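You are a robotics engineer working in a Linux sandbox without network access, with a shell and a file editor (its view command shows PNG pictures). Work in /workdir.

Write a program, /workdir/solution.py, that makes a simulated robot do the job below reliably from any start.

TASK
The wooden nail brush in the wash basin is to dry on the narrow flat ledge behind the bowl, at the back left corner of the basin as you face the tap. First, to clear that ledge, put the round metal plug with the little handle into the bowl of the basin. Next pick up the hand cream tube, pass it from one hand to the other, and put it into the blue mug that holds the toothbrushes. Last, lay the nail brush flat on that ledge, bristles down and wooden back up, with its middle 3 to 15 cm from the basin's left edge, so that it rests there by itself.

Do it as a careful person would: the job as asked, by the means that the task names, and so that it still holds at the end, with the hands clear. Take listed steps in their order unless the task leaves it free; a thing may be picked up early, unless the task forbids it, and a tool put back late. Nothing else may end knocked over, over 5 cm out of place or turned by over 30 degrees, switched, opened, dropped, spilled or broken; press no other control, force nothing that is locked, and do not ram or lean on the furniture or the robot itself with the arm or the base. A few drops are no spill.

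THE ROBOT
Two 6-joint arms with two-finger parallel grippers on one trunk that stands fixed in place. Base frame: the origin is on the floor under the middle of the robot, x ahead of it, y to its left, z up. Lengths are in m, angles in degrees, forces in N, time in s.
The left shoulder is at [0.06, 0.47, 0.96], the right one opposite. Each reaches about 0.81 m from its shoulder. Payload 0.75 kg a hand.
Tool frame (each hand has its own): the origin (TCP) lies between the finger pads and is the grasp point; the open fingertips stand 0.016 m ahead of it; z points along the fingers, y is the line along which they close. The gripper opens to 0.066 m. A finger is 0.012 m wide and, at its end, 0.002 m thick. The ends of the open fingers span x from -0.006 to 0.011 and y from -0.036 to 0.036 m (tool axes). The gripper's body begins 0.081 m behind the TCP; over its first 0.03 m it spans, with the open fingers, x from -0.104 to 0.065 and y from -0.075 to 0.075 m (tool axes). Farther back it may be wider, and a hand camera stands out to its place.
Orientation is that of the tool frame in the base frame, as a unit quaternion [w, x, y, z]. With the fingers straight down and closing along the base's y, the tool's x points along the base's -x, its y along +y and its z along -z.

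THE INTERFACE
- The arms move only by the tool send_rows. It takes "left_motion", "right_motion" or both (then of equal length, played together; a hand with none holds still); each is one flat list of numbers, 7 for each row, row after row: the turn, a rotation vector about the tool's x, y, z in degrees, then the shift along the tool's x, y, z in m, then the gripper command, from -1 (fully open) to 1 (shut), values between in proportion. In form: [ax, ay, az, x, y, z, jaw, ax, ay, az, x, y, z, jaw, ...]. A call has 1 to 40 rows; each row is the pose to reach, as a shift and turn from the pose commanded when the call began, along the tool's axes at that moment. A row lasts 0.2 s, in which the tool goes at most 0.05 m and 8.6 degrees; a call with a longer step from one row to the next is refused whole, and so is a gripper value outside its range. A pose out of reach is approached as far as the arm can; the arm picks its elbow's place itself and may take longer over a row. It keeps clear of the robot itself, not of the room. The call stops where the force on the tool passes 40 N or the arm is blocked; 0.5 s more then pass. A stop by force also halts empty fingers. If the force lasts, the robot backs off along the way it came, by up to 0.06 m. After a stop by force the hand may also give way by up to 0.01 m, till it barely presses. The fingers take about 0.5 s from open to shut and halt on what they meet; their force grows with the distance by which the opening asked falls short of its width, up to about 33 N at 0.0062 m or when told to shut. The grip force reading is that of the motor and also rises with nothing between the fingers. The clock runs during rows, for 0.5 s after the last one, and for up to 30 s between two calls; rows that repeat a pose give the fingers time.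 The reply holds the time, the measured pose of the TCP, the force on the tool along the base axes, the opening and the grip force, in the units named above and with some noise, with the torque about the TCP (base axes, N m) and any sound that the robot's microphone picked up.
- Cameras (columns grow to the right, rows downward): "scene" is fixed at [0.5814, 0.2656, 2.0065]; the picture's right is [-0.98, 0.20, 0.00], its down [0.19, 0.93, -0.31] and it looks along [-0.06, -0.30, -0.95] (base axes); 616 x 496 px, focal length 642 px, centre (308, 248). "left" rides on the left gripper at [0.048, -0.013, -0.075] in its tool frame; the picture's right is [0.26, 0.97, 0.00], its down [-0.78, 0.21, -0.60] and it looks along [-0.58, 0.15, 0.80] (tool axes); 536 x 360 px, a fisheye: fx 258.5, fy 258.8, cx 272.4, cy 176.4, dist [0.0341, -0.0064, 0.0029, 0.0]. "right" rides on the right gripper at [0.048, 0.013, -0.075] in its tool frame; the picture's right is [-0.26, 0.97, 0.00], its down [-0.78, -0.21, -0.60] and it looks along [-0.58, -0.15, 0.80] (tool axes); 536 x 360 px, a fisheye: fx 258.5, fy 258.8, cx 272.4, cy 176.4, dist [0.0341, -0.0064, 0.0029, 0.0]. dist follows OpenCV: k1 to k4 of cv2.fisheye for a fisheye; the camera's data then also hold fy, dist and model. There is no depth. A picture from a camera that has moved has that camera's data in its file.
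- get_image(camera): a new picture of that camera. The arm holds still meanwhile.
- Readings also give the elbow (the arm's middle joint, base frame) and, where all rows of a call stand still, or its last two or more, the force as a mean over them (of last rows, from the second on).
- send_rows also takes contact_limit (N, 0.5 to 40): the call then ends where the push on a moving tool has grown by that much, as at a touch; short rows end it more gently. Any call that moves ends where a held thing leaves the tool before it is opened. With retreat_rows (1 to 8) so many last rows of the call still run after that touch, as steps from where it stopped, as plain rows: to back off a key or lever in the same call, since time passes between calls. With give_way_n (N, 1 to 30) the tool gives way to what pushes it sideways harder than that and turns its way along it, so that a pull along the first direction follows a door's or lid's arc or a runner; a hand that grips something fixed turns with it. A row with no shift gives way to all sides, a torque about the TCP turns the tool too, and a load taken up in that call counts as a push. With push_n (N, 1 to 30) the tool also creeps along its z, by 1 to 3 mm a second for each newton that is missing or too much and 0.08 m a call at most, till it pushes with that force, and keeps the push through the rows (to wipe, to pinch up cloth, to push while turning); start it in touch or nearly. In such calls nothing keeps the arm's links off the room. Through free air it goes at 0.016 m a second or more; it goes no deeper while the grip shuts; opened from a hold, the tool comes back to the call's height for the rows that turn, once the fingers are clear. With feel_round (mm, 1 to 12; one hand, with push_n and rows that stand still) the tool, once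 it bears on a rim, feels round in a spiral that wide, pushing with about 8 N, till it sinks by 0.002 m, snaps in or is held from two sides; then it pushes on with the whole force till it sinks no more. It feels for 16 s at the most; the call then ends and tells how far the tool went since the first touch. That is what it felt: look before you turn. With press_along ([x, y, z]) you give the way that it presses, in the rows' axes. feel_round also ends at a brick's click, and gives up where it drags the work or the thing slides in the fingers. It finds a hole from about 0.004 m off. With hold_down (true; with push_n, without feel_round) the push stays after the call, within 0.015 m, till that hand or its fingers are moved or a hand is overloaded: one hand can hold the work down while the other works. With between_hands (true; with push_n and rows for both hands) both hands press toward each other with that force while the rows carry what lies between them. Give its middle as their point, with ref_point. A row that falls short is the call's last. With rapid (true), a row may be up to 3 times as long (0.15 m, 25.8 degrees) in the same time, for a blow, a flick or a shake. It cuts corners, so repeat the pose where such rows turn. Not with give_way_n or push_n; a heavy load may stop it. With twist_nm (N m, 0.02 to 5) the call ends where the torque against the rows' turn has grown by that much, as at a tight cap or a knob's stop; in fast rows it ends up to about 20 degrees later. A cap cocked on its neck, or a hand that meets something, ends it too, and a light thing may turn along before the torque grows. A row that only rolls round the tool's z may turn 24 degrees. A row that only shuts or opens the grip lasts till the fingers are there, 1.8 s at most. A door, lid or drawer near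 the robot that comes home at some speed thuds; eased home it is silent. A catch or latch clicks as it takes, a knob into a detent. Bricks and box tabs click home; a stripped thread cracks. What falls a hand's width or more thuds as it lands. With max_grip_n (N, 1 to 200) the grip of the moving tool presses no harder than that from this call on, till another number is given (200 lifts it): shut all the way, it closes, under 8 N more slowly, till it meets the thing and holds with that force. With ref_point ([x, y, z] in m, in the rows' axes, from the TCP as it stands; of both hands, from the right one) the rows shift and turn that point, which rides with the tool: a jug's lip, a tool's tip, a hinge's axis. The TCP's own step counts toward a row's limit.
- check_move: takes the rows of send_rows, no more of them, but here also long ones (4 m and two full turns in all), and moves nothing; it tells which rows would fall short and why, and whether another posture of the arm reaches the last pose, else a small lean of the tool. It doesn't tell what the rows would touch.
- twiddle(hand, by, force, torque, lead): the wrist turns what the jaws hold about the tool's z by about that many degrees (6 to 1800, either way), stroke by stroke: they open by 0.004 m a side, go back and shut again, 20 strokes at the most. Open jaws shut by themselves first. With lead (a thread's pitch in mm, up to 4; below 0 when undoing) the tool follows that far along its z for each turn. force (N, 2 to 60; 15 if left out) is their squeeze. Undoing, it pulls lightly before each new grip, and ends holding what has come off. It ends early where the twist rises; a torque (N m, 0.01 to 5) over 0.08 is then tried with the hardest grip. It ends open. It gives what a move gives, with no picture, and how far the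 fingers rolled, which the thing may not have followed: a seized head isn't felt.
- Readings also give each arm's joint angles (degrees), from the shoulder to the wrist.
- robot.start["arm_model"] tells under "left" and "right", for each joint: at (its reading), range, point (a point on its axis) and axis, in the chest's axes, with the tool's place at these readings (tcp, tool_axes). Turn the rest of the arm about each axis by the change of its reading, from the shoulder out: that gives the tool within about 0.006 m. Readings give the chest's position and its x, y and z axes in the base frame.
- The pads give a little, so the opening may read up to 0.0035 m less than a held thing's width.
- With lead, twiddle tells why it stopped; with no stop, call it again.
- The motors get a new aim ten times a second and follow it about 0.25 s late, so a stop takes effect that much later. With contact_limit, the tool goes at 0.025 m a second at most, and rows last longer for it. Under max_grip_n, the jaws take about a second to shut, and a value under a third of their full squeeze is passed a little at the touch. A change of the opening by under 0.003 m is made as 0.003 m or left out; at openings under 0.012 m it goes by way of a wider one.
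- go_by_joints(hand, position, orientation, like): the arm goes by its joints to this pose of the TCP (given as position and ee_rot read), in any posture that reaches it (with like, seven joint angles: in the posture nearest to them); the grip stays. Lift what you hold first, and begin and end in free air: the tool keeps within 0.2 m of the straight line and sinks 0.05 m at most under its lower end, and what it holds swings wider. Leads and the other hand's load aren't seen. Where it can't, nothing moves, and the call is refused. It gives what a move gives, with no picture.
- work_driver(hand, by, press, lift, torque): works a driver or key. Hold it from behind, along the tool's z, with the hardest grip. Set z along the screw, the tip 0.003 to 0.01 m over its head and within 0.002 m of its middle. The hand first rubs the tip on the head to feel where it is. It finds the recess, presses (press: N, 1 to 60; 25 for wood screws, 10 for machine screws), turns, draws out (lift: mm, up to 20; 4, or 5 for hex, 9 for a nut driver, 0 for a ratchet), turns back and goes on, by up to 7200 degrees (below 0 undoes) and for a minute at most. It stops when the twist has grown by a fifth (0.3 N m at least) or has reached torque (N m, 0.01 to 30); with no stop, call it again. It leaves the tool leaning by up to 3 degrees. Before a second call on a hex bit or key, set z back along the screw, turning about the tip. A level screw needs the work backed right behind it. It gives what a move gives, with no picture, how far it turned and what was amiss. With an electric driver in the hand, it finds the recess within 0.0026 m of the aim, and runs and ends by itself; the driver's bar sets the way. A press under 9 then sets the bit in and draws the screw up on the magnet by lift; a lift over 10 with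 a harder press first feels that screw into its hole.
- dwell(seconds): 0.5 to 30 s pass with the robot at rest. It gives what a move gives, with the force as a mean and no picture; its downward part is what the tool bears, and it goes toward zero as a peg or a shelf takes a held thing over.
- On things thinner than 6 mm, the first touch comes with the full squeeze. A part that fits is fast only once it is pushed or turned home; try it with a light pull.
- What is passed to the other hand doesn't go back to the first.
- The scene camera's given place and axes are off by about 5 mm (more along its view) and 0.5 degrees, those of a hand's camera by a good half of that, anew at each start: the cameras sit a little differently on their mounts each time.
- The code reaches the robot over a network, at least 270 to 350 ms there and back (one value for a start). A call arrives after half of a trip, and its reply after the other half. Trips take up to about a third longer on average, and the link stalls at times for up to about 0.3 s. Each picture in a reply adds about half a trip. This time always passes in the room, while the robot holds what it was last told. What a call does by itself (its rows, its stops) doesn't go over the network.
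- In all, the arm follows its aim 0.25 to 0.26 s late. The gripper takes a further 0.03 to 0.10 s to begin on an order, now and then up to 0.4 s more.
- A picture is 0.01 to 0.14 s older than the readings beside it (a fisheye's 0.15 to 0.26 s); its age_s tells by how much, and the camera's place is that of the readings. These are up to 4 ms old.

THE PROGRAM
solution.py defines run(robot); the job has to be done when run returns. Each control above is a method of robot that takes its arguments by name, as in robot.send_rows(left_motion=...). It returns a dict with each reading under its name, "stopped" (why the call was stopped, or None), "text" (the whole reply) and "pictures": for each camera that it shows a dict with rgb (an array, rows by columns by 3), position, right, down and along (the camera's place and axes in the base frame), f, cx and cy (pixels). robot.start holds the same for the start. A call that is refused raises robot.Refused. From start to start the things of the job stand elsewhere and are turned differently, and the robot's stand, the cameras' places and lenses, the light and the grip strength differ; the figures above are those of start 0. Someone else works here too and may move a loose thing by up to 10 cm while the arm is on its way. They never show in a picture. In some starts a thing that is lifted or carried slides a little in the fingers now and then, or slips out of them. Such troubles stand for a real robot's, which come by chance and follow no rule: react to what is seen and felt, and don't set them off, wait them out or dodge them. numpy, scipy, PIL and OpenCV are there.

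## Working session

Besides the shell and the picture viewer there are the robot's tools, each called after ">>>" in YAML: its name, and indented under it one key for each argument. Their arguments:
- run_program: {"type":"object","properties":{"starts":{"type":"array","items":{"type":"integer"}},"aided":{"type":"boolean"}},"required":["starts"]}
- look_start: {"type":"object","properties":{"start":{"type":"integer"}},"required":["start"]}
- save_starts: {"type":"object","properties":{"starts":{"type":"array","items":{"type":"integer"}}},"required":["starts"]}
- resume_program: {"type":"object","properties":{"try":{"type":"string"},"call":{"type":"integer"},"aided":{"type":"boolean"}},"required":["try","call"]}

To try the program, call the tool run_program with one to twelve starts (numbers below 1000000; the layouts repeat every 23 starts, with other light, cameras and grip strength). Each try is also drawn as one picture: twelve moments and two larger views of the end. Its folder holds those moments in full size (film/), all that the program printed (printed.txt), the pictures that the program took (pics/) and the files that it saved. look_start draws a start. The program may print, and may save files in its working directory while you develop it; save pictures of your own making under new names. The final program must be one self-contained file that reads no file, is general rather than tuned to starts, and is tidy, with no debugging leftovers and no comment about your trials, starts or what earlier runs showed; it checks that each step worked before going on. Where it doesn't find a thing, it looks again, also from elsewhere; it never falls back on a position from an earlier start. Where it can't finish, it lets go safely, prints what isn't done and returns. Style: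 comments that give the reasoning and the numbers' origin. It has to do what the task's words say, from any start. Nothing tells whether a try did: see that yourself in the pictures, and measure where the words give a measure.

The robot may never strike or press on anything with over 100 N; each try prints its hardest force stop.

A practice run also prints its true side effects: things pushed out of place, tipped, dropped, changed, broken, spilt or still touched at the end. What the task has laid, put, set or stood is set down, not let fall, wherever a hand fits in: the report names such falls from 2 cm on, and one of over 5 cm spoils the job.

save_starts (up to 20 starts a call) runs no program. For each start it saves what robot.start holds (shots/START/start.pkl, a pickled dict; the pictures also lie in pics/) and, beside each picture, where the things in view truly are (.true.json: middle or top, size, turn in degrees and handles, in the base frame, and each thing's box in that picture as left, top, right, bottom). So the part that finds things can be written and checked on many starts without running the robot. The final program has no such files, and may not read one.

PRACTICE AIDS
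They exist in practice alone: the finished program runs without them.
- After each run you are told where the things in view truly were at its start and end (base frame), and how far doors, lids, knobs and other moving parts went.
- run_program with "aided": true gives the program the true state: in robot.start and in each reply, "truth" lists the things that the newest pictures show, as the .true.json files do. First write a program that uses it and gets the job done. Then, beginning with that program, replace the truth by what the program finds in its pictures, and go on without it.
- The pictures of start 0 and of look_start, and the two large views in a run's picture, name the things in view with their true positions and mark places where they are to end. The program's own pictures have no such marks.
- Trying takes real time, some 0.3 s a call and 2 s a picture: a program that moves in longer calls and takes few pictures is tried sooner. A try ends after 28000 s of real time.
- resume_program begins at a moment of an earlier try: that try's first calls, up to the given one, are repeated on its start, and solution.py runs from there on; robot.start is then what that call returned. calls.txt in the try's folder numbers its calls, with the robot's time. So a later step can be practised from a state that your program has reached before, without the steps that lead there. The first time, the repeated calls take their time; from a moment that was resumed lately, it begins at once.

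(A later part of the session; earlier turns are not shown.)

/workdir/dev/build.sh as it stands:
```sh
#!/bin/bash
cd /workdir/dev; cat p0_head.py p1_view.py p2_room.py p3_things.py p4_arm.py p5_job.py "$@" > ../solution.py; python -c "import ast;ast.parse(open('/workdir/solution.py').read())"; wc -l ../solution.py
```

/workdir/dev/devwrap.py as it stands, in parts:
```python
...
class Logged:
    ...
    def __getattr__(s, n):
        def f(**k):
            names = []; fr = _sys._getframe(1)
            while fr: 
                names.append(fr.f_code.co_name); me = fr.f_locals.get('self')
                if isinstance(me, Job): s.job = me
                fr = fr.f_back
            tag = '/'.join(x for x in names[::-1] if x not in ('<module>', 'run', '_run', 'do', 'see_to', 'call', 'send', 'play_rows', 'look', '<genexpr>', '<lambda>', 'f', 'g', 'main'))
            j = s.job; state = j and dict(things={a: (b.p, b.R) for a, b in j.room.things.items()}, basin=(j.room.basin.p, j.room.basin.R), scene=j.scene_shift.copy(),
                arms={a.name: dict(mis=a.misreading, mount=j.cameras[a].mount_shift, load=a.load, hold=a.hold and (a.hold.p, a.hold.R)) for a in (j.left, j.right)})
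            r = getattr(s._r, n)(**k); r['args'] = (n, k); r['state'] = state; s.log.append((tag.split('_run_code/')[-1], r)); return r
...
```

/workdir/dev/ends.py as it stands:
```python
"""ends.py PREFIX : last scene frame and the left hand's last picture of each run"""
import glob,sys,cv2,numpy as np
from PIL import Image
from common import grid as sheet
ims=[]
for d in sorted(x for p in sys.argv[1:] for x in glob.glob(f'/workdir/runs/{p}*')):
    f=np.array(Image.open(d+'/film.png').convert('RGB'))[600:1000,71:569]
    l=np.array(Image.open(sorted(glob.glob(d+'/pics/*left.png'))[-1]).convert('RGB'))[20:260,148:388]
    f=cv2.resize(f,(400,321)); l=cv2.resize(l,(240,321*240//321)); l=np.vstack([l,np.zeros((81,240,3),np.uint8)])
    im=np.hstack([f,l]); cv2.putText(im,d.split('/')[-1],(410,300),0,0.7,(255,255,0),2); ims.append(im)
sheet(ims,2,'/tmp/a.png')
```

View /tmp/a.png

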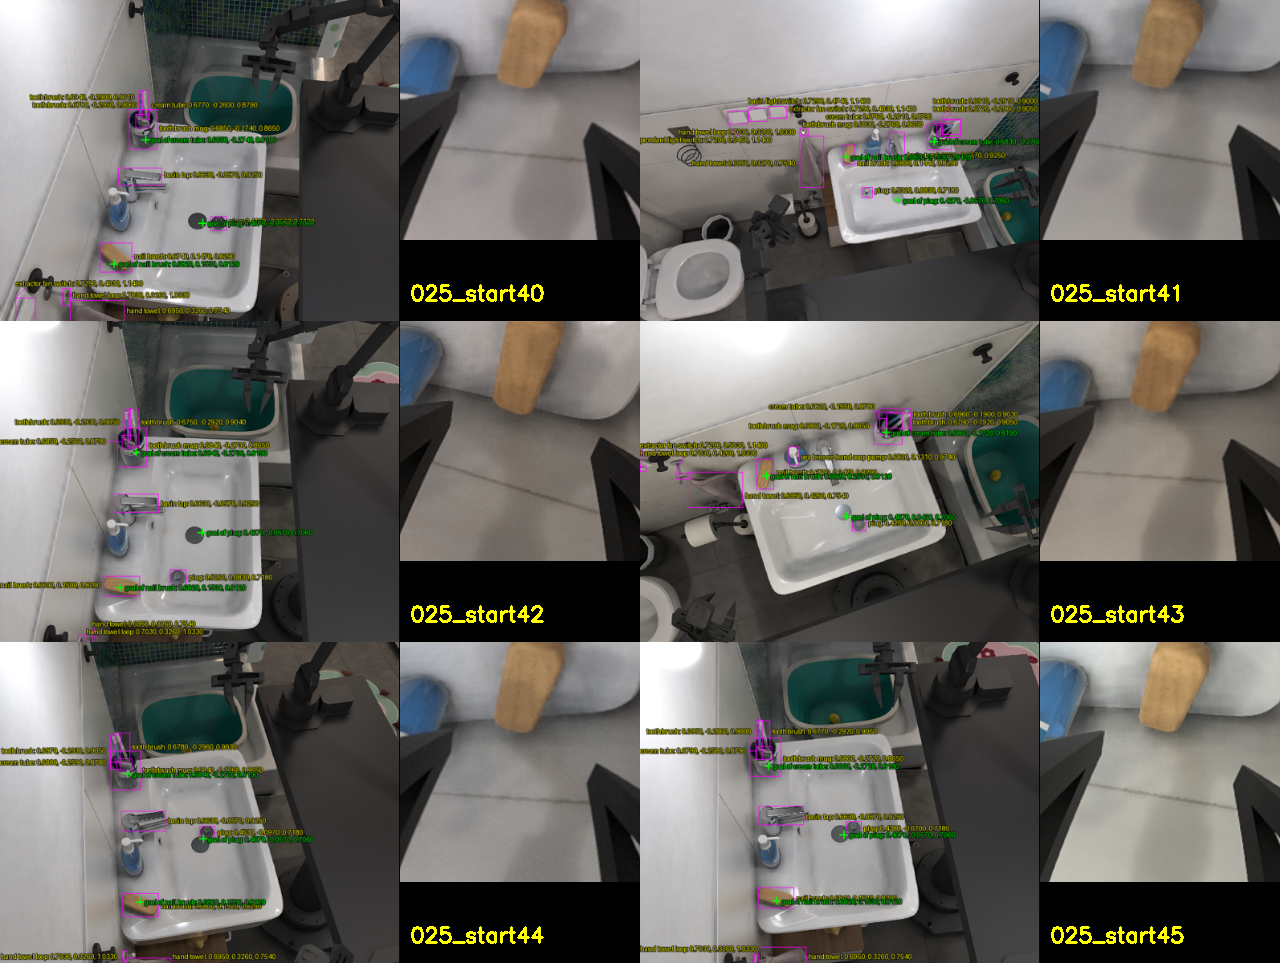

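View /workdir/runs/025_start42/film.png

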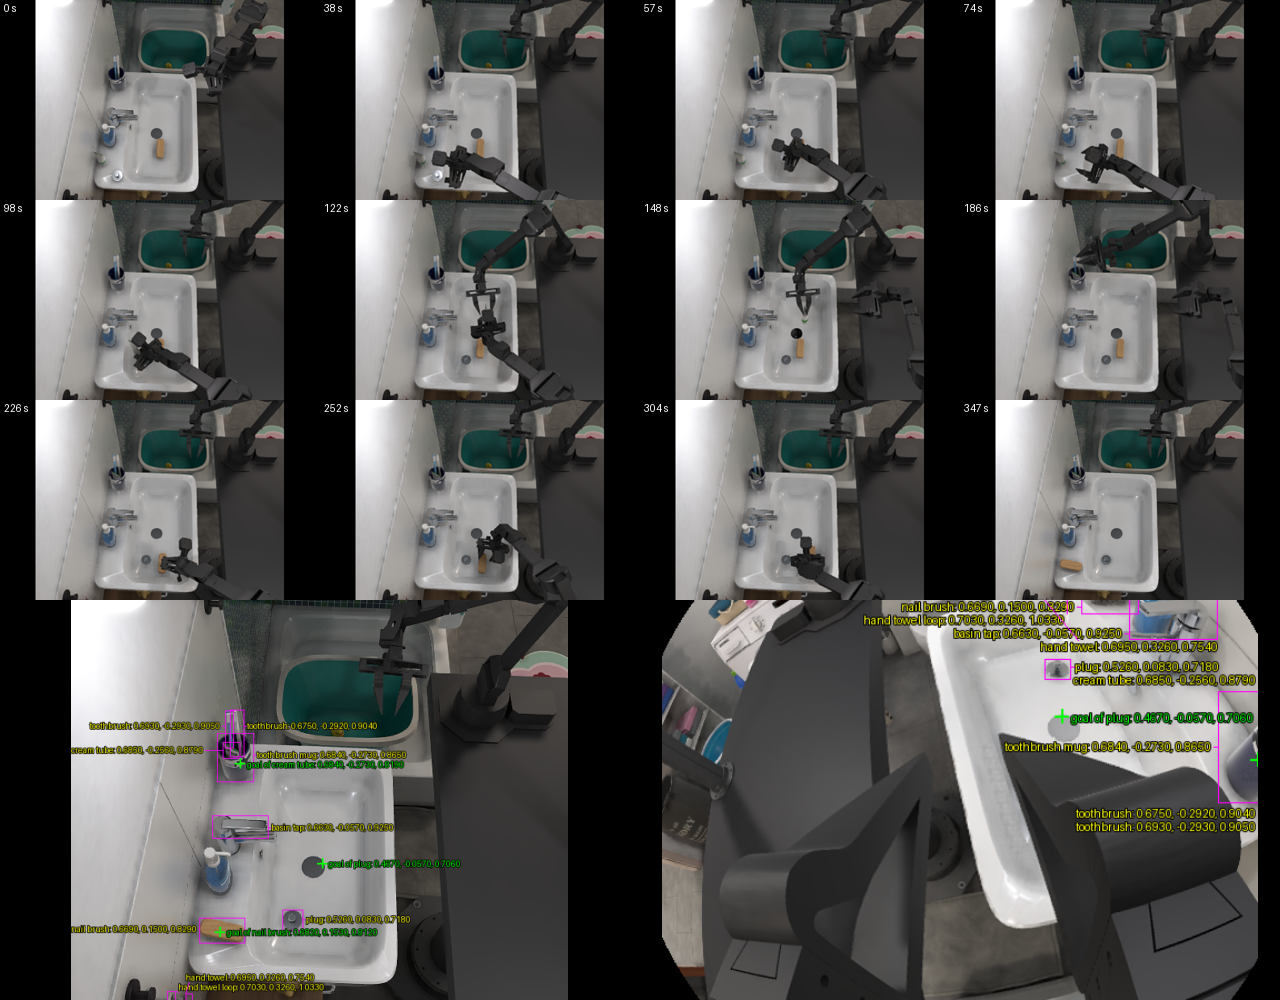

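>>> run_program:
  starts: [46,47,48,49,50,51,52,53]

```text
start 46: the program ran to its end; ended at 252 s after 97 calls; force stops 0; side effects: none; picture: runs/026_start46/film.png
truly, at the start (base frame, m): plug middle [0.668, 0.205, 0.824], turned 146.0 degrees; wash basin top [0.467, -0.057, 0.706], turned -90.0 degrees; cream tube middle [0.669, 0.121, 0.874], turned 107.0 degrees; toothbrush mug middle [0.686, -0.272, 0.865], turned -90.0 degrees; nail brush middle [0.46, 0.03, 0.723], turned -90.0 degrees; basin ledge top [0.682, 0.153, 0.812], turned -90.0 degrees; basin tap middle [0.663, -0.057, 0.925], turned to -0.0 degrees (shut 0.0, open 28.0)
truly, at the end (base frame, m): plug middle [0.434, -0.095, 0.718], turned 55.0 degrees; wash basin top [0.467, -0.057, 0.706], turned -90.0 degrees; cream tube middle [0.673, -0.241, 0.879], turned -19.0 degrees; toothbrush mug middle [0.682, -0.255, 0.865], turned -79.0 degrees; nail brush middle [0.682, 0.152, 0.829], turned -31.0 degrees; basin ledge top [0.682, 0.153, 0.812], turned -90.0 degrees; hand towel loop middle [0.703, 0.326, 1.033], turned -90.0 degrees; toothbrush middle [0.683, -0.275, 0.901], turned -38.0 degrees; toothbrush middle [0.701, -0.266, 0.905], turned -52.0 degrees; basin tap middle [0.663, -0.057, 0.925], turned to -0.0 degrees (shut 0.0, open 28.0); hand towel middle [0.695, 0.326, 0.754], its own corners [[0.699, 0.326, 1.007], [0.739, 0.268, 0.745], [0.677, 0.355, 0.55], [0.739, 0.335, 0.66]], 10% lying open
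truly, parts that move: basin tap turns from 0 (shut) to 28 (open) degrees: -0 at the start, -0 to -0 on the way, -0 at the end; sea breeze hand soap pump slides from 0 (shut) to 12 (open) mm: -0 at the start, -0 to -0 on the way, -0 at the end; pendant light switch turns from 0 (shut) to 7 (open) degrees: 7 at the start, 7 to 7 on the way, 7 at the end; extractor fan switch turns from 0 (shut) to 7 (open) degrees: -0 at the start, -0 to -0 on the way, -0 at the end; basin light switch turns from 0 (shut) to 7 (open) degrees: 7 at the start, 7 to 7 on the way, 7 at the end
The job is done.

start 47: the program ran to its end; ended at 230 s after 95 calls; force stops 0; side effects: none; picture: runs/026_start47/film.png
truly, at the start (base frame, m): plug middle [0.66, 0.287, 0.824], turned 96.0 degrees; wash basin top [0.467, 0.043, 0.706], turned -90.0 degrees; cream tube middle [0.717, 0.212, 0.874], turned 136.0 degrees; toothbrush mug middle [0.686, -0.172, 0.865], turned -90.0 degrees; nail brush middle [0.46, 0.13, 0.723], turned -90.0 degrees; basin ledge top [0.682, 0.253, 0.812], turned -90.0 degrees; sea breeze hand soap pump middle [0.682, 0.131, 0.974], slid to -0.0 (shut 0.0, open 0.012); basin tap middle [0.663, 0.043, 0.925], turned to -0.0 degrees (shut 0.0, open 28.0); soap dispenser middle [0.688, 0.131, 0.879], turned -90.0 degrees
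truly, at the end (base frame, m): plug middle [0.433, 0.01, 0.718], turned 9.0 degrees; wash basin top [0.467, 0.043, 0.706], turned -90.0 degrees; cream tube middle [0.679, -0.16, 0.878], turned -18.0 degrees; toothbrush mug middle [0.684, -0.176, 0.865], turned -86.0 degrees; nail brush middle [0.68, 0.251, 0.829], turned -29.0 degrees; basin ledge top [0.682, 0.253, 0.812], turned -90.0 degrees; hand towel loop middle [0.703, 0.426, 1.033], turned -90.0 degrees; toothbrush middle [0.677, -0.196, 0.905], turned -95.0 degrees; toothbrush middle [0.694, -0.191, 0.9], turned -99.0 degrees; hand towel middle [0.695, 0.427, 0.754], its own corners [[0.699, 0.426, 1.007], [0.739, 0.368, 0.745], [0.677, 0.455, 0.55], [0.739, 0.435, 0.66]], 10% lying open; sea breeze hand soap pump middle [0.682, 0.131, 0.974], slid to -0.0 (shut 0.0, open 0.012)
truly, parts that move: sea breeze hand soap pump slides from 0 (shut) to 12 (open) mm: -0 at the start, -0 to -0 on the way, -0 at the end; basin tap turns from 0 (shut) to 28 (open) degrees: -0 at the start, -0 to -0 on the way, -0 at the end; extractor fan switch turns from 0 (shut) to 7 (open) degrees: -0 at the start, -0 to -0 on the way, -0 at the end; basin light switch turns from 0 (shut) to 7 (open) degrees: 7 at the start, 7 to 7 on the way, 7 at the end
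The job is done.

start 48: the program ran to its end; ended at 253 s after 93 calls; force stops 0; side effects: none; picture: runs/026_start48/film.png
truly, at the start (base frame, m): plug middle [0.665, 0.212, 0.824], turned 49.0 degrees; wash basin top [0.467, -0.057, 0.706], turned -90.0 degrees; cream tube middle [0.66, 0.133, 0.874], turned -36.0 degrees; toothbrush mug middle [0.686, -0.272, 0.865], turned -90.0 degrees; nail brush middle [0.46, 0.03, 0.723], turned -90.0 degrees; basin ledge top [0.682, 0.153, 0.812], turned -90.0 degrees; basin tap middle [0.663, -0.057, 0.925], turned to -0.0 degrees (shut 0.0, open 28.0); sea breeze hand soap pump middle [0.682, 0.031, 0.974], slid to -0.0 (shut 0.0, open 0.012)
truly, at the end (base frame, m): plug middle [0.445, -0.098, 0.718], turned -25.0 degrees; wash basin top [0.467, -0.057, 0.706], turned -90.0 degrees; cream tube middle [0.684, -0.257, 0.878], turned 161.0 degrees; toothbrush mug middle [0.685, -0.275, 0.865], turned -88.0 degrees; nail brush middle [0.67, 0.15, 0.829], turned -22.0 degrees; basin ledge top [0.682, 0.153, 0.812], turned -90.0 degrees; hand towel loop middle [0.703, 0.326, 1.033], turned -90.0 degrees; toothbrush middle [0.678, -0.294, 0.904], turned -73.0 degrees; extractor fan switch middle [0.729, 0.403, 1.14], turned to -0.0 degrees (shut 0.0, open 7.0); toothbrush middle [0.697, -0.293, 0.905], turned -88.0 degrees; basin tap middle [0.663, -0.057, 0.925], turned to -0.0 degrees (shut 0.0, open 28.0); hand towel middle [0.695, 0.326, 0.754], its own corners [[0.699, 0.326, 1.007], [0.739, 0.268, 0.745], [0.677, 0.355, 0.55], [0.739, 0.335, 0.66]], 10% lying open
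truly, parts that move: basin tap turns from 0 (shut) to 28 (open) degrees: -0 at the start, -0 to -0 on the way, -0 at the end; sea breeze hand soap pump slides from 0 (shut) to 12 (open) mm: -0 at the start, -0 to -0 on the way, -0 at the end; extractor fan switch turns from 0 (shut) to 7 (open) degrees: -0 at the start, -0 to -0 on the way, -0 at the end; pendant light switch turns from 0 (shut) to 7 (open) degrees: 7 at the start, 7 to 7 on the way, 7 at the end; basin light switch turns from 0 (shut) to 7 (open) degrees: 7 at the start, 7 to 7 on the way, 7 at the end
The job is done.

start 49: the program ran to its end; ended at 241 s after 98 calls; force stops 0; side effects: none; picture: runs/026_start49/film.png
truly, at the start (base frame, m): plug middle [0.659, 0.231, 0.824], turned 13.0 degrees; wash basin top [0.467, -0.007, 0.706], turned -90.0 degrees; cream tube middle [0.656, 0.156, 0.874], turned 16.0 degrees; toothbrush mug middle [0.686, -0.222, 0.865], turned -90.0 degrees; nail brush middle [0.46, 0.08, 0.723], turned -90.0 degrees; basin ledge top [0.682, 0.203, 0.812], turned -90.0 degrees; sea breeze hand soap pump middle [0.682, 0.081, 0.974], slid to -0.0 (shut 0.0, open 0.012); basin tap middle [0.663, -0.007, 0.925], turned to -0.0 degrees (shut 0.0, open 28.0)
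truly, at the end (base frame, m): plug middle [0.451, -0.105, 0.718], turned -43.0 degrees; wash basin top [0.467, -0.007, 0.706], turned -90.0 degrees; cream tube middle [0.679, -0.21, 0.878], turned 159.0 degrees; toothbrush mug middle [0.684, -0.226, 0.865], turned -86.0 degrees; nail brush middle [0.675, 0.2, 0.829], turned -21.0 degrees; basin ledge top [0.682, 0.203, 0.812], turned -90.0 degrees; hand towel loop middle [0.703, 0.376, 1.033], turned -90.0 degrees; toothbrush middle [0.674, -0.246, 0.905], turned -102.0 degrees; extractor fan switch middle [0.729, 0.453, 1.14], turned to -0.0 degrees (shut 0.0, open 7.0); toothbrush middle [0.691, -0.242, 0.9], turned -104.0 degrees; hand towel middle [0.695, 0.377, 0.754], its own corners [[0.699, 0.376, 1.007], [0.739, 0.318, 0.745], [0.677, 0.405, 0.55], [0.739, 0.385, 0.66]], 10% lying open
truly, parts that move: sea breeze hand soap pump slides from 0 (shut) to 12 (open) mm: -0 at the start, -0 to -0 on the way, -0 at the end; basin tap turns from 0 (shut) to 28 (open) degrees: -0 at the start, -0 to -0 on the way, -0 at the end; extractor fan switch turns from 0 (shut) to 7 (open) degrees: -0 at the start, -0 to -0 on the way, -0 at the end; basin light switch turns from 0 (shut) to 7 (open) degrees: 7 at the start, 7 to 7 on the way, 7 at the end
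The job is done.

start 50: the program ran to its end; ended at 264 s after 93 calls; force stops 0; side effects: none; picture: runs/026_start50/film.png
truly, at the start (base frame, m): plug middle [0.672, 0.186, 0.824], turned 132.0 degrees; wash basin top [0.467, -0.057, 0.706], turned -90.0 degrees; cream tube middle [0.649, 0.108, 0.874], turned -28.0 degrees; toothbrush mug middle [0.686, -0.272, 0.865], turned -90.0 degrees; nail brush middle [0.46, 0.03, 0.723], turned -90.0 degrees; basin ledge top [0.682, 0.153, 0.812], turned -90.0 degrees; sea breeze hand soap pump middle [0.682, 0.031, 0.974], slid to -0.0 (shut 0.0, open 0.012); hand towel loop middle [0.703, 0.326, 1.033], turned -90.0 degrees; basin tap middle [0.663, -0.057, 0.925], turned to -0.0 degrees (shut 0.0, open 28.0)
truly, at the end (base frame, m): plug middle [0.445, -0.101, 0.718], turned 77.0 degrees; wash basin top [0.467, -0.057, 0.706], turned -90.0 degrees; cream tube middle [0.684, -0.26, 0.878], turned 157.0 degrees; toothbrush mug middle [0.685, -0.276, 0.865], turned -90.0 degrees; nail brush middle [0.672, 0.146, 0.829], turned -21.0 degrees; basin ledge top [0.682, 0.153, 0.812], turned -90.0 degrees; hand towel loop middle [0.703, 0.326, 1.033], turned -90.0 degrees; toothbrush middle [0.677, -0.294, 0.901], turned -68.0 degrees; toothbrush middle [0.697, -0.295, 0.905], turned -78.0 degrees; basin tap middle [0.663, -0.057, 0.925], turned to -0.0 degrees (shut 0.0, open 28.0); hand towel middle [0.695, 0.326, 0.754], its own corners [[0.699, 0.326, 1.007], [0.739, 0.268, 0.745], [0.677, 0.355, 0.55], [0.739, 0.335, 0.66]], 10% lying open
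truly, parts that move: sea breeze hand soap pump slides from 0 (shut) to 12 (open) mm: -0 at the start, -0 to -0 on the way, -0 at the end; basin tap turns from 0 (shut) to 28 (open) degrees: -0 at the start, -0 to -0 on the way, -0 at the end; extractor fan switch turns from 0 (shut) to 7 (open) degrees: -0 at the start, -0 to -0 on the way, -0 at the end; basin light switch turns from 0 (shut) to 7 (open) degrees: 7 at the start, 7 to 7 on the way, 7 at the end; pendant light switch turns from 0 (shut) to 7 (open) degrees: 7 at the start, 7 to 7 on the way, 7 at the end
The job is done.

start 51: the program ran to its end; ended at 572 s after 209 calls; force stops 1, the hardest at 57 N; side effects: none; picture: runs/026_start51/film.png
truly, at the start (base frame, m): plug middle [0.694, 0.2, 0.824], turned -179.0 degrees; wash basin top [0.467, -0.057, 0.706], turned -90.0 degrees; cream tube middle [0.663, 0.139, 0.874], turned 18.0 degrees; toothbrush mug middle [0.686, -0.272, 0.865], turned -90.0 degrees; nail brush middle [0.46, 0.03, 0.723], turned -90.0 degrees; basin ledge top [0.682, 0.153, 0.812], turned -90.0 degrees; basin tap middle [0.663, -0.057, 0.925], turned to -0.0 degrees (shut 0.0, open 28.0); sea breeze hand soap pump middle [0.682, 0.031, 0.974], slid to -0.0 (shut 0.0, open 0.012)
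truly, at the end (base frame, m): plug middle [0.421, -0.077, 0.718], turned 99.0 degrees; wash basin top [0.467, -0.057, 0.706], turned -90.0 degrees; cream tube middle [0.683, -0.257, 0.878], turned 151.0 degrees; toothbrush mug middle [0.686, -0.272, 0.865], turned -90.0 degrees; nail brush middle [0.667, 0.149, 0.829], turned -33.0 degrees; basin ledge top [0.682, 0.153, 0.812], turned -90.0 degrees; hand towel loop middle [0.703, 0.326, 1.033], turned -90.0 degrees; toothbrush middle [0.676, -0.293, 0.906], turned -85.0 degrees; extractor fan switch middle [0.729, 0.403, 1.14], turned to -0.0 degrees (shut 0.0, open 7.0); basin light switch middle [0.729, 0.474, 1.14], turned to 7.0 degrees (shut 0.0, open 7.0); pendant light switch middle [0.729, 0.545, 1.14], turned to 7.0 degrees (shut 0.0, open 7.0); toothbrush middle [0.696, -0.29, 0.903], turned -102.0 degrees; basin tap middle [0.663, -0.057, 0.925], turned to -0.0 degrees (shut 0.0, open 28.0)
truly, parts that move: basin tap turns from 0 (shut) to 28 (open) degrees: -0 at the start, -0 to -0 on the way, -0 at the end; sea breeze hand soap pump slides from 0 (shut) to 12 (open) mm: -0 at the start, -0 to -0 on the way, -0 at the end; extractor fan switch turns from 0 (shut) to 7 (open) degrees: -0 at the start, -0 to -0 on the way, -0 at the end; basin light switch turns from 0 (shut) to 7 (open) degrees: 7 at the start, 7 to 7 on the way, 7 at the end; pendant light switch turns from 0 (shut) to 7 (open) degrees: 7 at the start, 7 to 7 on the way, 7 at the end
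Trouble in moving the plug: the tube had to be put aside first.
Trouble in moving the tube: the tube has shifted in the left hand.
Trouble in moving the tube: the tube has shifted in the left hand.
Trouble in moving the tube: the left arm was stopped: stopped in row 1 (left hand): the force on the tool passed its limit at 57 N (the readings are from after the stop); the commanded pose is now the measured one.
The job is done.

start 52: the program ran to its end; ended at 289 s after 107 calls; force stops 0; side effects: none; picture: runs/026_start52/film.png
truly, at the start (base frame, m): plug middle [0.647, 0.254, 0.824], turned 165.0 degrees; wash basin top [0.467, -0.007, 0.706], turned -90.0 degrees; cream tube middle [0.695, 0.175, 0.874], turned 94.0 degrees; toothbrush mug middle [0.686, -0.222, 0.865], turned -90.0 degrees; nail brush middle [0.46, 0.08, 0.723], turned -90.0 degrees; basin ledge top [0.682, 0.203, 0.812], turned -90.0 degrees; hand towel loop middle [0.703, 0.376, 1.033], turned -90.0 degrees; sea breeze hand soap pump middle [0.682, 0.081, 0.974], slid to -0.0 (shut 0.0, open 0.012); basin tap middle [0.663, -0.007, 0.925], turned to -0.0 degrees (shut 0.0, open 28.0); extractor fan switch middle [0.729, 0.453, 1.14], turned to -0.0 degrees (shut 0.0, open 7.0)
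truly, at the end (base frame, m): plug middle [0.399, -0.01, 0.718], turned 125.0 degrees; wash basin top [0.467, -0.007, 0.706], turned -90.0 degrees; cream tube middle [0.682, -0.205, 0.878], turned -27.0 degrees; toothbrush mug middle [0.686, -0.222, 0.865], turned -90.0 degrees; nail brush middle [0.663, 0.204, 0.829], turned -30.0 degrees; basin ledge top [0.682, 0.203, 0.812], turned -90.0 degrees; hand towel loop middle [0.703, 0.376, 1.033], turned -90.0 degrees; toothbrush middle [0.677, -0.242, 0.905], turned -94.0 degrees; extractor fan switch middle [0.729, 0.453, 1.14], turned to -0.0 degrees (shut 0.0, open 7.0); basin light switch middle [0.729, 0.524, 1.14], turned to 7.0 degrees (shut 0.0, open 7.0); toothbrush middle [0.694, -0.241, 0.903], turned -102.0 degrees; hand towel middle [0.695, 0.376, 0.754], its own corners [[0.699, 0.376, 1.007], [0.739, 0.318, 0.745], [0.677, 0.405, 0.55], [0.739, 0.385, 0.66]], 10% lying open
truly, parts that move: sea breeze hand soap pump slides from 0 (shut) to 12 (open) mm: -0 at the start, -0 to -0 on the way, -0 at the end; basin tap turns from 0 (shut) to 28 (open) degrees: -0 at the start, -0 to -0 on the way, -0 at the end; extractor fan switch turns from 0 (shut) to 7 (open) degrees: -0 at the start, -0 to -0 on the way, -0 at the end; basin light switch turns from 0 (shut) to 7 (open) degrees: 7 at the start, 7 to 7 on the way, 7 at the end; pendant light switch turns from 0 (shut) to 7 (open) degrees: 7 at the start, 7 to 7 on the way, 7 at the end
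Trouble in moving the plug: the left hand shut to 0.000 m, which is not the plug.
The job is done.

start 53: the program ran to its end; ended at 280 s after 104 calls; force stops 0; side effects: none; picture: runs/026_start53/film.png
truly, at the start (base frame, m): plug middle [0.663, 0.189, 0.824], turned 98.0 degrees; wash basin top [0.467, -0.057, 0.706], turned -90.0 degrees; cream tube middle [0.687, 0.121, 0.874], turned 16.0 degrees; toothbrush mug middle [0.686, -0.272, 0.865], turned -90.0 degrees; nail brush middle [0.46, 0.03, 0.723], turned -90.0 degrees; basin ledge top [0.682, 0.153, 0.812], turned -90.0 degrees; basin tap middle [0.663, -0.057, 0.925], turned to -0.0 degrees (shut 0.0, open 28.0); sea breeze hand soap pump middle [0.682, 0.031, 0.974], slid to -0.0 (shut 0.0, open 0.012)
truly, at the end (base frame, m): plug middle [0.404, -0.05, 0.718], turned 8.0 degrees; wash basin top [0.467, -0.057, 0.706], turned -90.0 degrees; cream tube middle [0.659, -0.248, 0.879], turned 159.0 degrees; toothbrush mug middle [0.669, -0.26, 0.865], turned -87.0 degrees; nail brush middle [0.67, 0.152, 0.829], turned -21.0 degrees; basin ledge top [0.682, 0.153, 0.812], turned -90.0 degrees; hand towel loop middle [0.703, 0.326, 1.033], turned -90.0 degrees; toothbrush middle [0.656, -0.275, 0.9], turned -152.0 degrees; toothbrush middle [0.676, -0.276, 0.901], turned -110.0 degrees; extractor fan switch middle [0.729, 0.403, 1.14], turned to -0.0 degrees (shut 0.0, open 7.0); basin light switch middle [0.729, 0.474, 1.14], turned to 7.0 degrees (shut 0.0, open 7.0); basin tap middle [0.663, -0.057, 0.925], turned to -0.0 degrees (shut 0.0, open 28.0); hand towel middle [0.695, 0.327, 0.754], its own corners [[0.699, 0.326, 1.007], [0.739, 0.268, 0.745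], [0.677, 0.355, 0.55], [0.739, 0.335, 0.66]], 10% lying open
truly, parts that move: basin tap turns from 0 (shut) to 28 (open) degrees: -0 at the start, -0 to -0 on the way, -0 at the end; sea breeze hand soap pump slides from 0 (shut) to 12 (open) mm: -0 at the start, -0 to -0 on the way, -0 at the end; extractor fan switch turns from 0 (shut) to 7 (open) degrees: -0 at the start, -0 to -0 on the way, -0 at the end; basin light switch turns from 0 (shut) to 7 (open) degrees: 7 at the start, 7 to 7 on the way, 7 at the end
The job is done.
```

```bash
cd /workdir/dev; cp ../solution.py /workdir/dev/bak8/solution_025.py; python ends.py 026; for s in 46 53; do ls ../runs/026_start$s/pics/*right.png | xargs -n1 basename | tr '\n' ' '; echo; done; grep -n -i "stop" ../runs/026_start51/calls.txt
```

```text
000_right.png 002_right.png 051_right.png 054_right.png 056_right.png 058_right.png 061_right.png 067_right.png 072_right.png 079_right.png 081_right.png 083_right.png 085_right.png 092_right.png 
000_right.png 002_right.png 055_right.png 057_right.png 059_right.png 062_right.png 064_right.png 066_right.png 072_right.png 082_right.png 084_right.png 087_right.png 090_right.png 097_right.png 102_right.png 
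```

View /tmp/a.png

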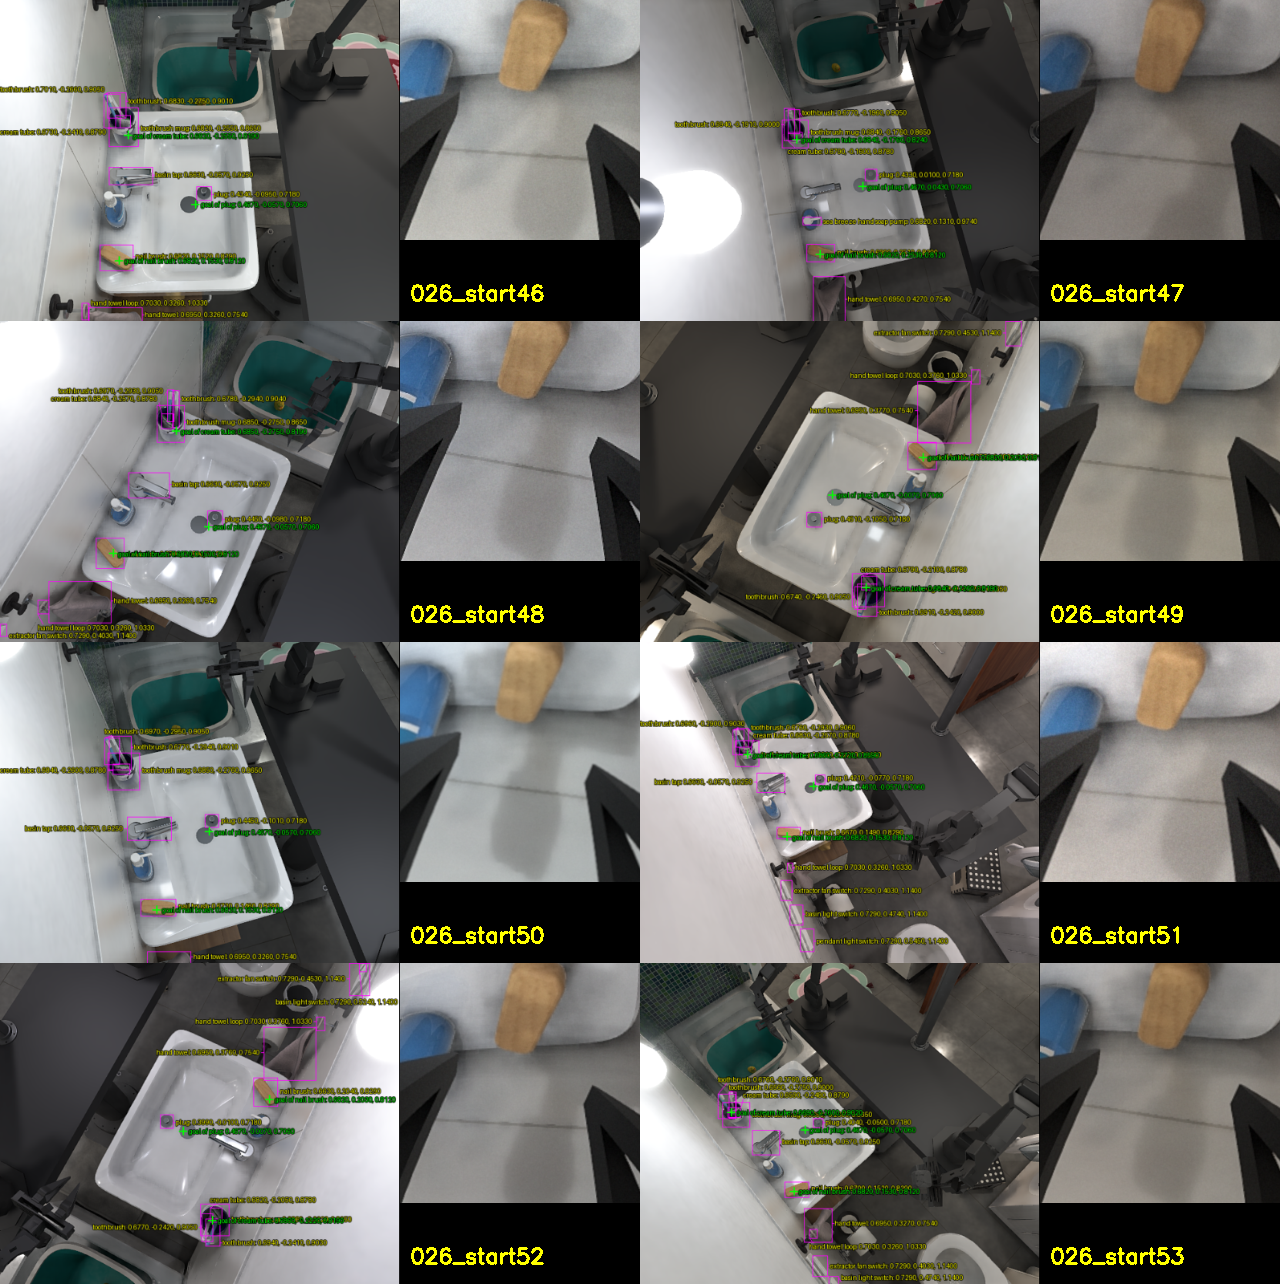

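View /workdir/runs/026_start51/film.png

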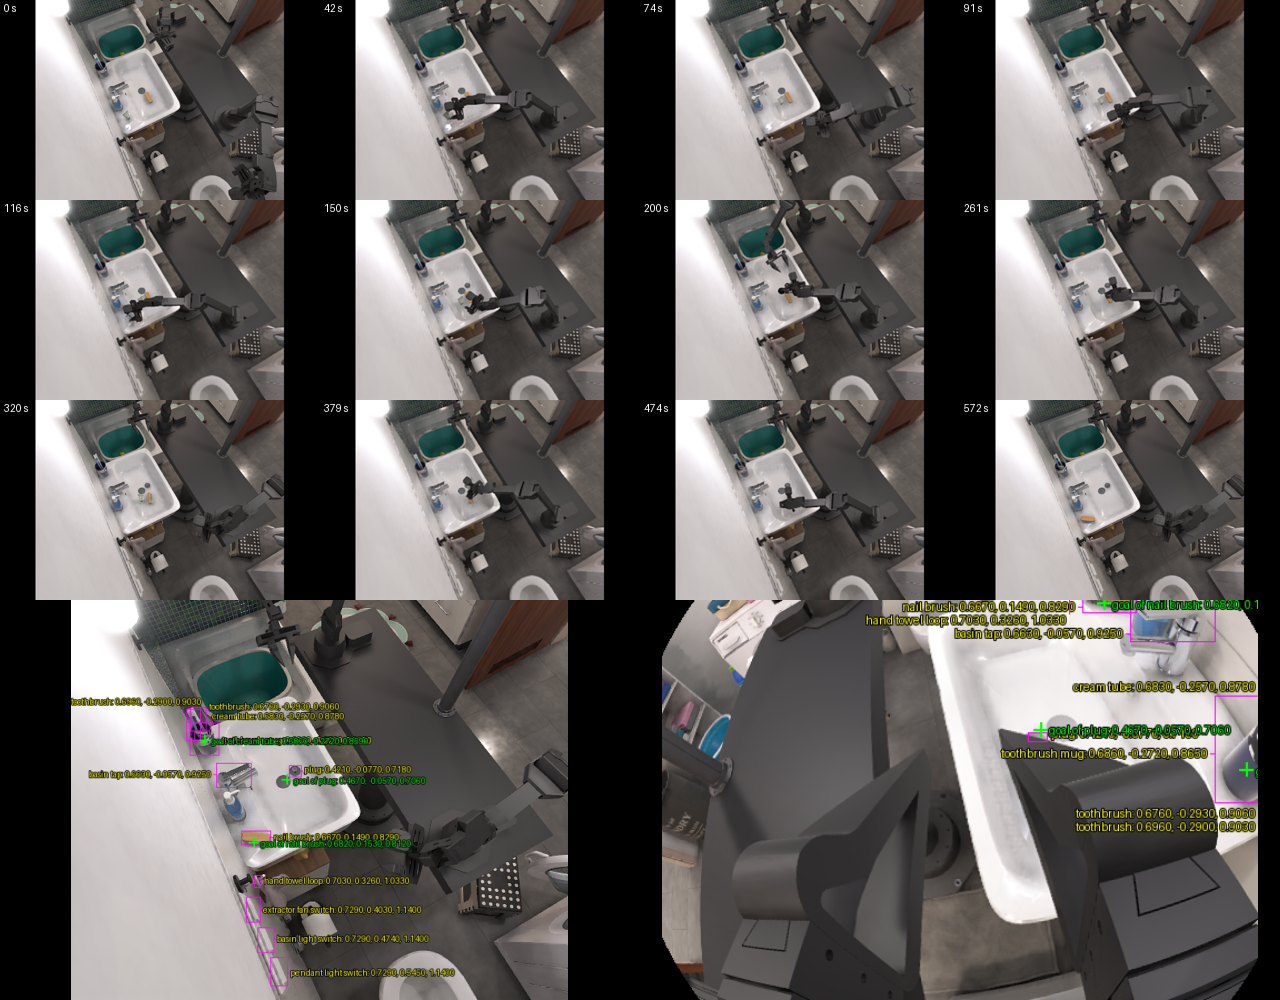

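```bash
cd /workdir/dev; ./build.sh devwrap.py; cat t42.py
```

```text
1885 ../solution.py
from rv import *
f3=lambda v:'(%s)'%','.join('%3.0f'%x for x in np.array(v)*1000)
for p in sys.argv[1:]:
  for d in sorted(glob.glob(f'/workdir/runs/{p}*')):
    R=Run(os.path.basename(d))
    pics=[i for i,(t,r) in enumerate(R.L) if i and r['pictures'] and 'aim_at_mug' in t and 'right' in r['pictures']]
    if not pics: continue
    i=pics[-1]; 
    try:
        a=R.arms(i)['right']; t=a.tool@a.hold; T=R.truth(i,'cream tube'); M=R.truth(i,'toothbrush mug')
    except Exception as e: continue
    m=np.array(M['centre']); em=R.things(i+1)['mug'].p
    s=f"{R.name:12} rel true{f3((np.array(T['centre'])-m)[:2])} est{f3((t.at(.0625*UP)-em)[:2])} mugerr{f3((em-m)[:2])} w{a.opening*1000:.0f} hd{heading_of(a.tool.z):.0f} p{angle_between(a.tool.z,-UP):.0f} |"
    j=i+1
    while 'let_go' not in R.L[j][0] and j<len(R.L)-1:
        T=R.truth(j,'cream tube'); M=R.truth(j,'toothbrush mug')
        s+=f" {f3(np.array(T['centre'])-m)}t{T['tilt']} m{f3((np.array(M['centre'])-m)[:2])}t{M['tilt']} Fz{R.L[j][1]['right_contact_force'][2]:.0f};"; j+=1
    tb=[x['yaw'] for x in R.L[min(j+2,len(R.L)-1)][1].get('truth') or [] if x['name']=='toothbrush']
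    print(s,tb)
```

>>> run_program:
  starts: [46,51,53]
  aided: true

```text
start 46: the program ran to its end; ended at 0 s after 0 calls; force stops 0; side effects: none; picture: runs/027_start46/film.png
truly, at the start (base frame, m): plug middle [0.668, 0.205, 0.824], turned 146.0 degrees; wash basin top [0.467, -0.057, 0.706], turned -90.0 degrees; cream tube middle [0.669, 0.121, 0.874], turned 107.0 degrees; toothbrush mug middle [0.686, -0.272, 0.865], turned -90.0 degrees; nail brush middle [0.46, 0.03, 0.723], turned -90.0 degrees; basin ledge top [0.682, 0.153, 0.812], turned -90.0 degrees; basin tap middle [0.663, -0.057, 0.925], turned to -0.0 degrees (shut 0.0, open 28.0)
truly, at the end (base frame, m): plug middle [0.668, 0.205, 0.824], turned 146.0 degrees; wash basin top [0.467, -0.057, 0.706], turned -90.0 degrees; cream tube middle [0.669, 0.121, 0.874], turned 107.0 degrees; toothbrush mug middle [0.686, -0.272, 0.865], turned -90.0 degrees; nail brush middle [0.46, 0.03, 0.723], turned -90.0 degrees; basin ledge top [0.682, 0.153, 0.812], turned -90.0 degrees; basin tap middle [0.663, -0.057, 0.925], turned to -0.0 degrees (shut 0.0, open 28.0)
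truly, parts that move: basin tap turns from 0 (shut) to 28 (open) degrees: -0 at the start, -0 to -0 on the way, -0 at the end
on.py", line 1857, in run
    undone = Job(robot).do()
             ~~~^^^^^^^
  File "solution.py", line 1466, in __init__
    super().__init__(robot)
    ~~~~~~~~~~~~~~~~^^^^^^^
  File "solution.py", line 1024, in __init__
    self.cameras = {arm: HandCamera(arm, self.room) for arm in self.arms}
                         ~~~~~~~~~~^^^^^^^^^^^^^^^^
  File "solution.py", line 934, in __init__
    self.look()
    ~~~~~~~~~^^
  File "solution.py", line 938, in look
    view = View(arm.robot.get_image(camera=arm.name)["pictures"][arm.name])
                ~~~~~~~~~~~~~~~~~~~^^^^^^^^^^^^^^^^^
  File "solution.py", line 1877, in f
    arms={a.name: dict(mis=a.misreading, mount=j.cameras[a].mount_shift, load=a.load, hold=a.hold and (a.hold.p, a.hold.R)) for a in (j.left, j.right)})
                                               ^^^^^^^^^
AttributeError: 'Job' object has no attribute 'cameras'

start 51: the program ran to its end; ended at 0 s after 0 calls; force stops 0; side effects: none; picture: runs/027_start51/film.png
truly, at the start (base frame, m): plug middle [0.694, 0.2, 0.824], turned -179.0 degrees; wash basin top [0.467, -0.057, 0.706], turned -90.0 degrees; cream tube middle [0.663, 0.139, 0.874], turned 18.0 degrees; toothbrush mug middle [0.686, -0.272, 0.865], turned -90.0 degrees; nail brush middle [0.46, 0.03, 0.723], turned -90.0 degrees; basin ledge top [0.682, 0.153, 0.812], turned -90.0 degrees; basin tap middle [0.663, -0.057, 0.925], turned to -0.0 degrees (shut 0.0, open 28.0); sea breeze hand soap pump middle [0.682, 0.031, 0.974], slid to -0.0 (shut 0.0, open 0.012)
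truly, at the end (base frame, m): plug middle [0.694, 0.2, 0.824], turned -179.0 degrees; wash basin top [0.467, -0.057, 0.706], turned -90.0 degrees; cream tube middle [0.663, 0.139, 0.874], turned 18.0 degrees; toothbrush mug middle [0.686, -0.272, 0.865], turned -90.0 degrees; nail brush middle [0.46, 0.03, 0.723], turned -90.0 degrees; basin ledge top [0.682, 0.153, 0.812], turned -90.0 degrees; basin tap middle [0.663, -0.057, 0.925], turned to -0.0 degrees (shut 0.0, open 28.0); sea breeze hand soap pump middle [0.682, 0.031, 0.974], slid to -0.0 (shut 0.0, open 0.012)
truly, parts that move: basin tap turns from 0 (shut) to 28 (open) degrees: -0 at the start, -0 to -0 on the way, -0 at the end; sea breeze hand soap pump slides from 0 (shut) to 12 (open) mm: -0 at the start, -0 to -0 on the way, -0 at the end
on.py", line 1857, in run
    undone = Job(robot).do()
             ~~~^^^^^^^
  File "solution.py", line 1466, in __init__
    super().__init__(robot)
    ~~~~~~~~~~~~~~~~^^^^^^^
  File "solution.py", line 1024, in __init__
    self.cameras = {arm: HandCamera(arm, self.room) for arm in self.arms}
                         ~~~~~~~~~~^^^^^^^^^^^^^^^^
  File "solution.py", line 934, in __init__
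    self.look()
    ~~~~~~~~~^^
  File "solution.py", line 938, in look
    view = View(arm.robot.get_image(camera=arm.name)["pictures"][arm.name])
                ~~~~~~~~~~~~~~~~~~~^^^^^^^^^^^^^^^^^
  File "solution.py", line 1877, in f
    arms={a.name: dict(mis=a.misreading, mount=j.cameras[a].mount_shift, load=a.load, hold=a.hold and (a.hold.p, a.hold.R)) for a in (j.left, j.right)})
                                               ^^^^^^^^^
AttributeError: 'Job' object has no attribute 'cameras'

start 53: the program ran to its end; ended at 0 s after 0 calls; force stops 0; side effects: none; picture: runs/027_start53/film.png
truly, at the start (base frame, m): plug middle [0.663, 0.189, 0.824], turned 98.0 degrees; wash basin top [0.467, -0.057, 0.706], turned -90.0 degrees; cream tube middle [0.687, 0.121, 0.874], turned 16.0 degrees; toothbrush mug middle [0.686, -0.272, 0.865], turned -90.0 degrees; nail brush middle [0.46, 0.03, 0.723], turned -90.0 degrees; basin ledge top [0.682, 0.153, 0.812], turned -90.0 degrees; basin tap middle [0.663, -0.057, 0.925], turned to -0.0 degrees (shut 0.0, open 28.0); sea breeze hand soap pump middle [0.682, 0.031, 0.974], slid to -0.0 (shut 0.0, open 0.012)
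truly, at the end (base frame, m): plug middle [0.663, 0.189, 0.824], turned 98.0 degrees; wash basin top [0.467, -0.057, 0.706], turned -90.0 degrees; cream tube middle [0.687, 0.121, 0.874], turned 16.0 degrees; toothbrush mug middle [0.686, -0.272, 0.865], turned -90.0 degrees; nail brush middle [0.46, 0.03, 0.723], turned -90.0 degrees; basin ledge top [0.682, 0.153, 0.812], turned -90.0 degrees; basin tap middle [0.663, -0.057, 0.925], turned to -0.0 degrees (shut 0.0, open 28.0); sea breeze hand soap pump middle [0.682, 0.031, 0.974], slid to -0.0 (shut 0.0, open 0.012)
truly, parts that move: basin tap turns from 0 (shut) to 28 (open) degrees: -0 at the start, -0 to -0 on the way, -0 at the end; sea breeze hand soap pump slides from 0 (shut) to 12 (open) mm: -0 at the start, -0 to -0 on the way, -0 at the end
on.py", line 1857, in run
    undone = Job(robot).do()
             ~~~^^^^^^^
  File "solution.py", line 1466, in __init__
    super().__init__(robot)
    ~~~~~~~~~~~~~~~~^^^^^^^
  File "solution.py", line 1024, in __init__
    self.cameras = {arm: HandCamera(arm, self.room) for arm in self.arms}
                         ~~~~~~~~~~^^^^^^^^^^^^^^^^
  File "solution.py", line 934, in __init__
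    self.look()
    ~~~~~~~~~^^
  File "solution.py", line 938, in look
    view = View(arm.robot.get_image(camera=arm.name)["pictures"][arm.name])
                ~~~~~~~~~~~~~~~~~~~^^^^^^^^^^^^^^^^^
  File "solution.py", line 1877, in f
    arms={a.name: dict(mis=a.misreading, mount=j.cameras[a].mount_shift, load=a.load, hold=a.hold and (a.hold.p, a.hold.R)) for a in (j.left, j.right)})
                                               ^^^^^^^^^
AttributeError: 'Job' object has no attribute 'cameras'
```

```bash
cd /workdir/dev; sed -i "s/if isinstance(me, Job): s.job = me/if isinstance(me, Job) and hasattr(me, 'cameras'): s.job = me/" devwrap.py; ./build.sh devwrap.py; cat an.py | head -40
```

```text
1885 ../solution.py
"""an.py PREFIX.. : compact account of runs (needs aided truth for errors)"""
from rv import *
from common import tr
NAMES={'plug':'plug','tube':'cream tube','brush':'nail brush','mug':'toothbrush mug','soap':'soap dispenser'}
MID={'plug':.012,'tube':.0625,'brush':.017,'mug':.0525,'soap':.067}
f3=lambda v:'(%s)'%','.join('%.0f'%x for x in np.array(v)*1000)
def account(run):
    R=Run(run); out=[]; last={}; fmax=0; was={'left':None,'right':None}; lastopen={}; heldc={}; prev={}
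    for i,(tag,r) in enumerate(R.L):
        if not i or R.state(i+1) is None or i==len(R.L)-1: continue
        A=R.arms(i); th=R.things(i+1); T=tr(r) if r.get('truth') else {}
        if r.get('stopped'): out.append(f'{i}:STOP {tag[-30:]} {r["stopped"][:70]}')
        for h,a in A.items():
            if a.load and was[h]==a.load and abs(a.opening-lastopen[h])>.0015 and 'let_go' not in tag: out.append(f'{i}:{h[0]} w{lastopen[h]*1000:.0f}>{a.opening*1000:.0f}')
            if a.load and not was[h]: out.append(f'{i}:{h[0]}+{a.load[0]}{a.opening*1000:.0f}')
            was[h]=a.load; lastopen[h]=a.opening
        for n,full in NAMES.items():
            if full not in T: continue
            c=np.array(T[full]['centre']); hs=[a for a in R.arms(i,i).values() if a.load==n]
            if hs and A[hs[-1].name].load==n:
                a=hs[-1]; l=a.forward(a.reading).inverse().at(c); k=(n,a.name)
                if k in heldc and length(l-heldc[k])>.005: out.append(f'{i}:{n} SLID{f3(l-heldc[k])} {tag.split("/")[1][:9]}')
                heldc[k]=l; last[n]=None
            else:
                for k in [k for k in heldc if k[0]==n]:
                    del heldc[k]
                    if 'let_go' in tag and 'pass' not in tag: out.append(f'{i}:{n} fell{f3(c-prev[n])} tilt{T[full]["tilt"]}')
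                    elif 'pass' not in tag: out.append(f'{i}:{n} LOST at{f3(c)} tilt{T[full]["tilt"]} {tag[-40:]}')
                if last.get(n) is not None and length(c-last[n][0])>.0035 and 'take/grip' not in tag and 'pass_tube' not in tag: out.append(f'{last[n][1]}-{i}:{n} MOVED{f3(c-last[n][0])} tilt{T[full]["tilt"]:.0f} {"/".join(tag.split("/")[-2:])}')
                last[n]=c,i
            prev[n]=c
        if not r['pictures']: continue
        j=i+1
        while j<len(R.L)-1 and R.L[j][1]['pictures']: j+=1
        A=R.arms(i,j); th=R.things(j); nxt=R.L[j][0]
        for n,full in NAMES.items():
            if full not in T: continue
            c=np.array(T[full]['centre']); holder=next((a for a in A.values() if a.load==n),None); held=holder or any(x['load']==n for x in R.state(i)['arms'].values())
            if holder:
                e=(holder.tool@holder.hold).at(MID[n]*UP)-c
```

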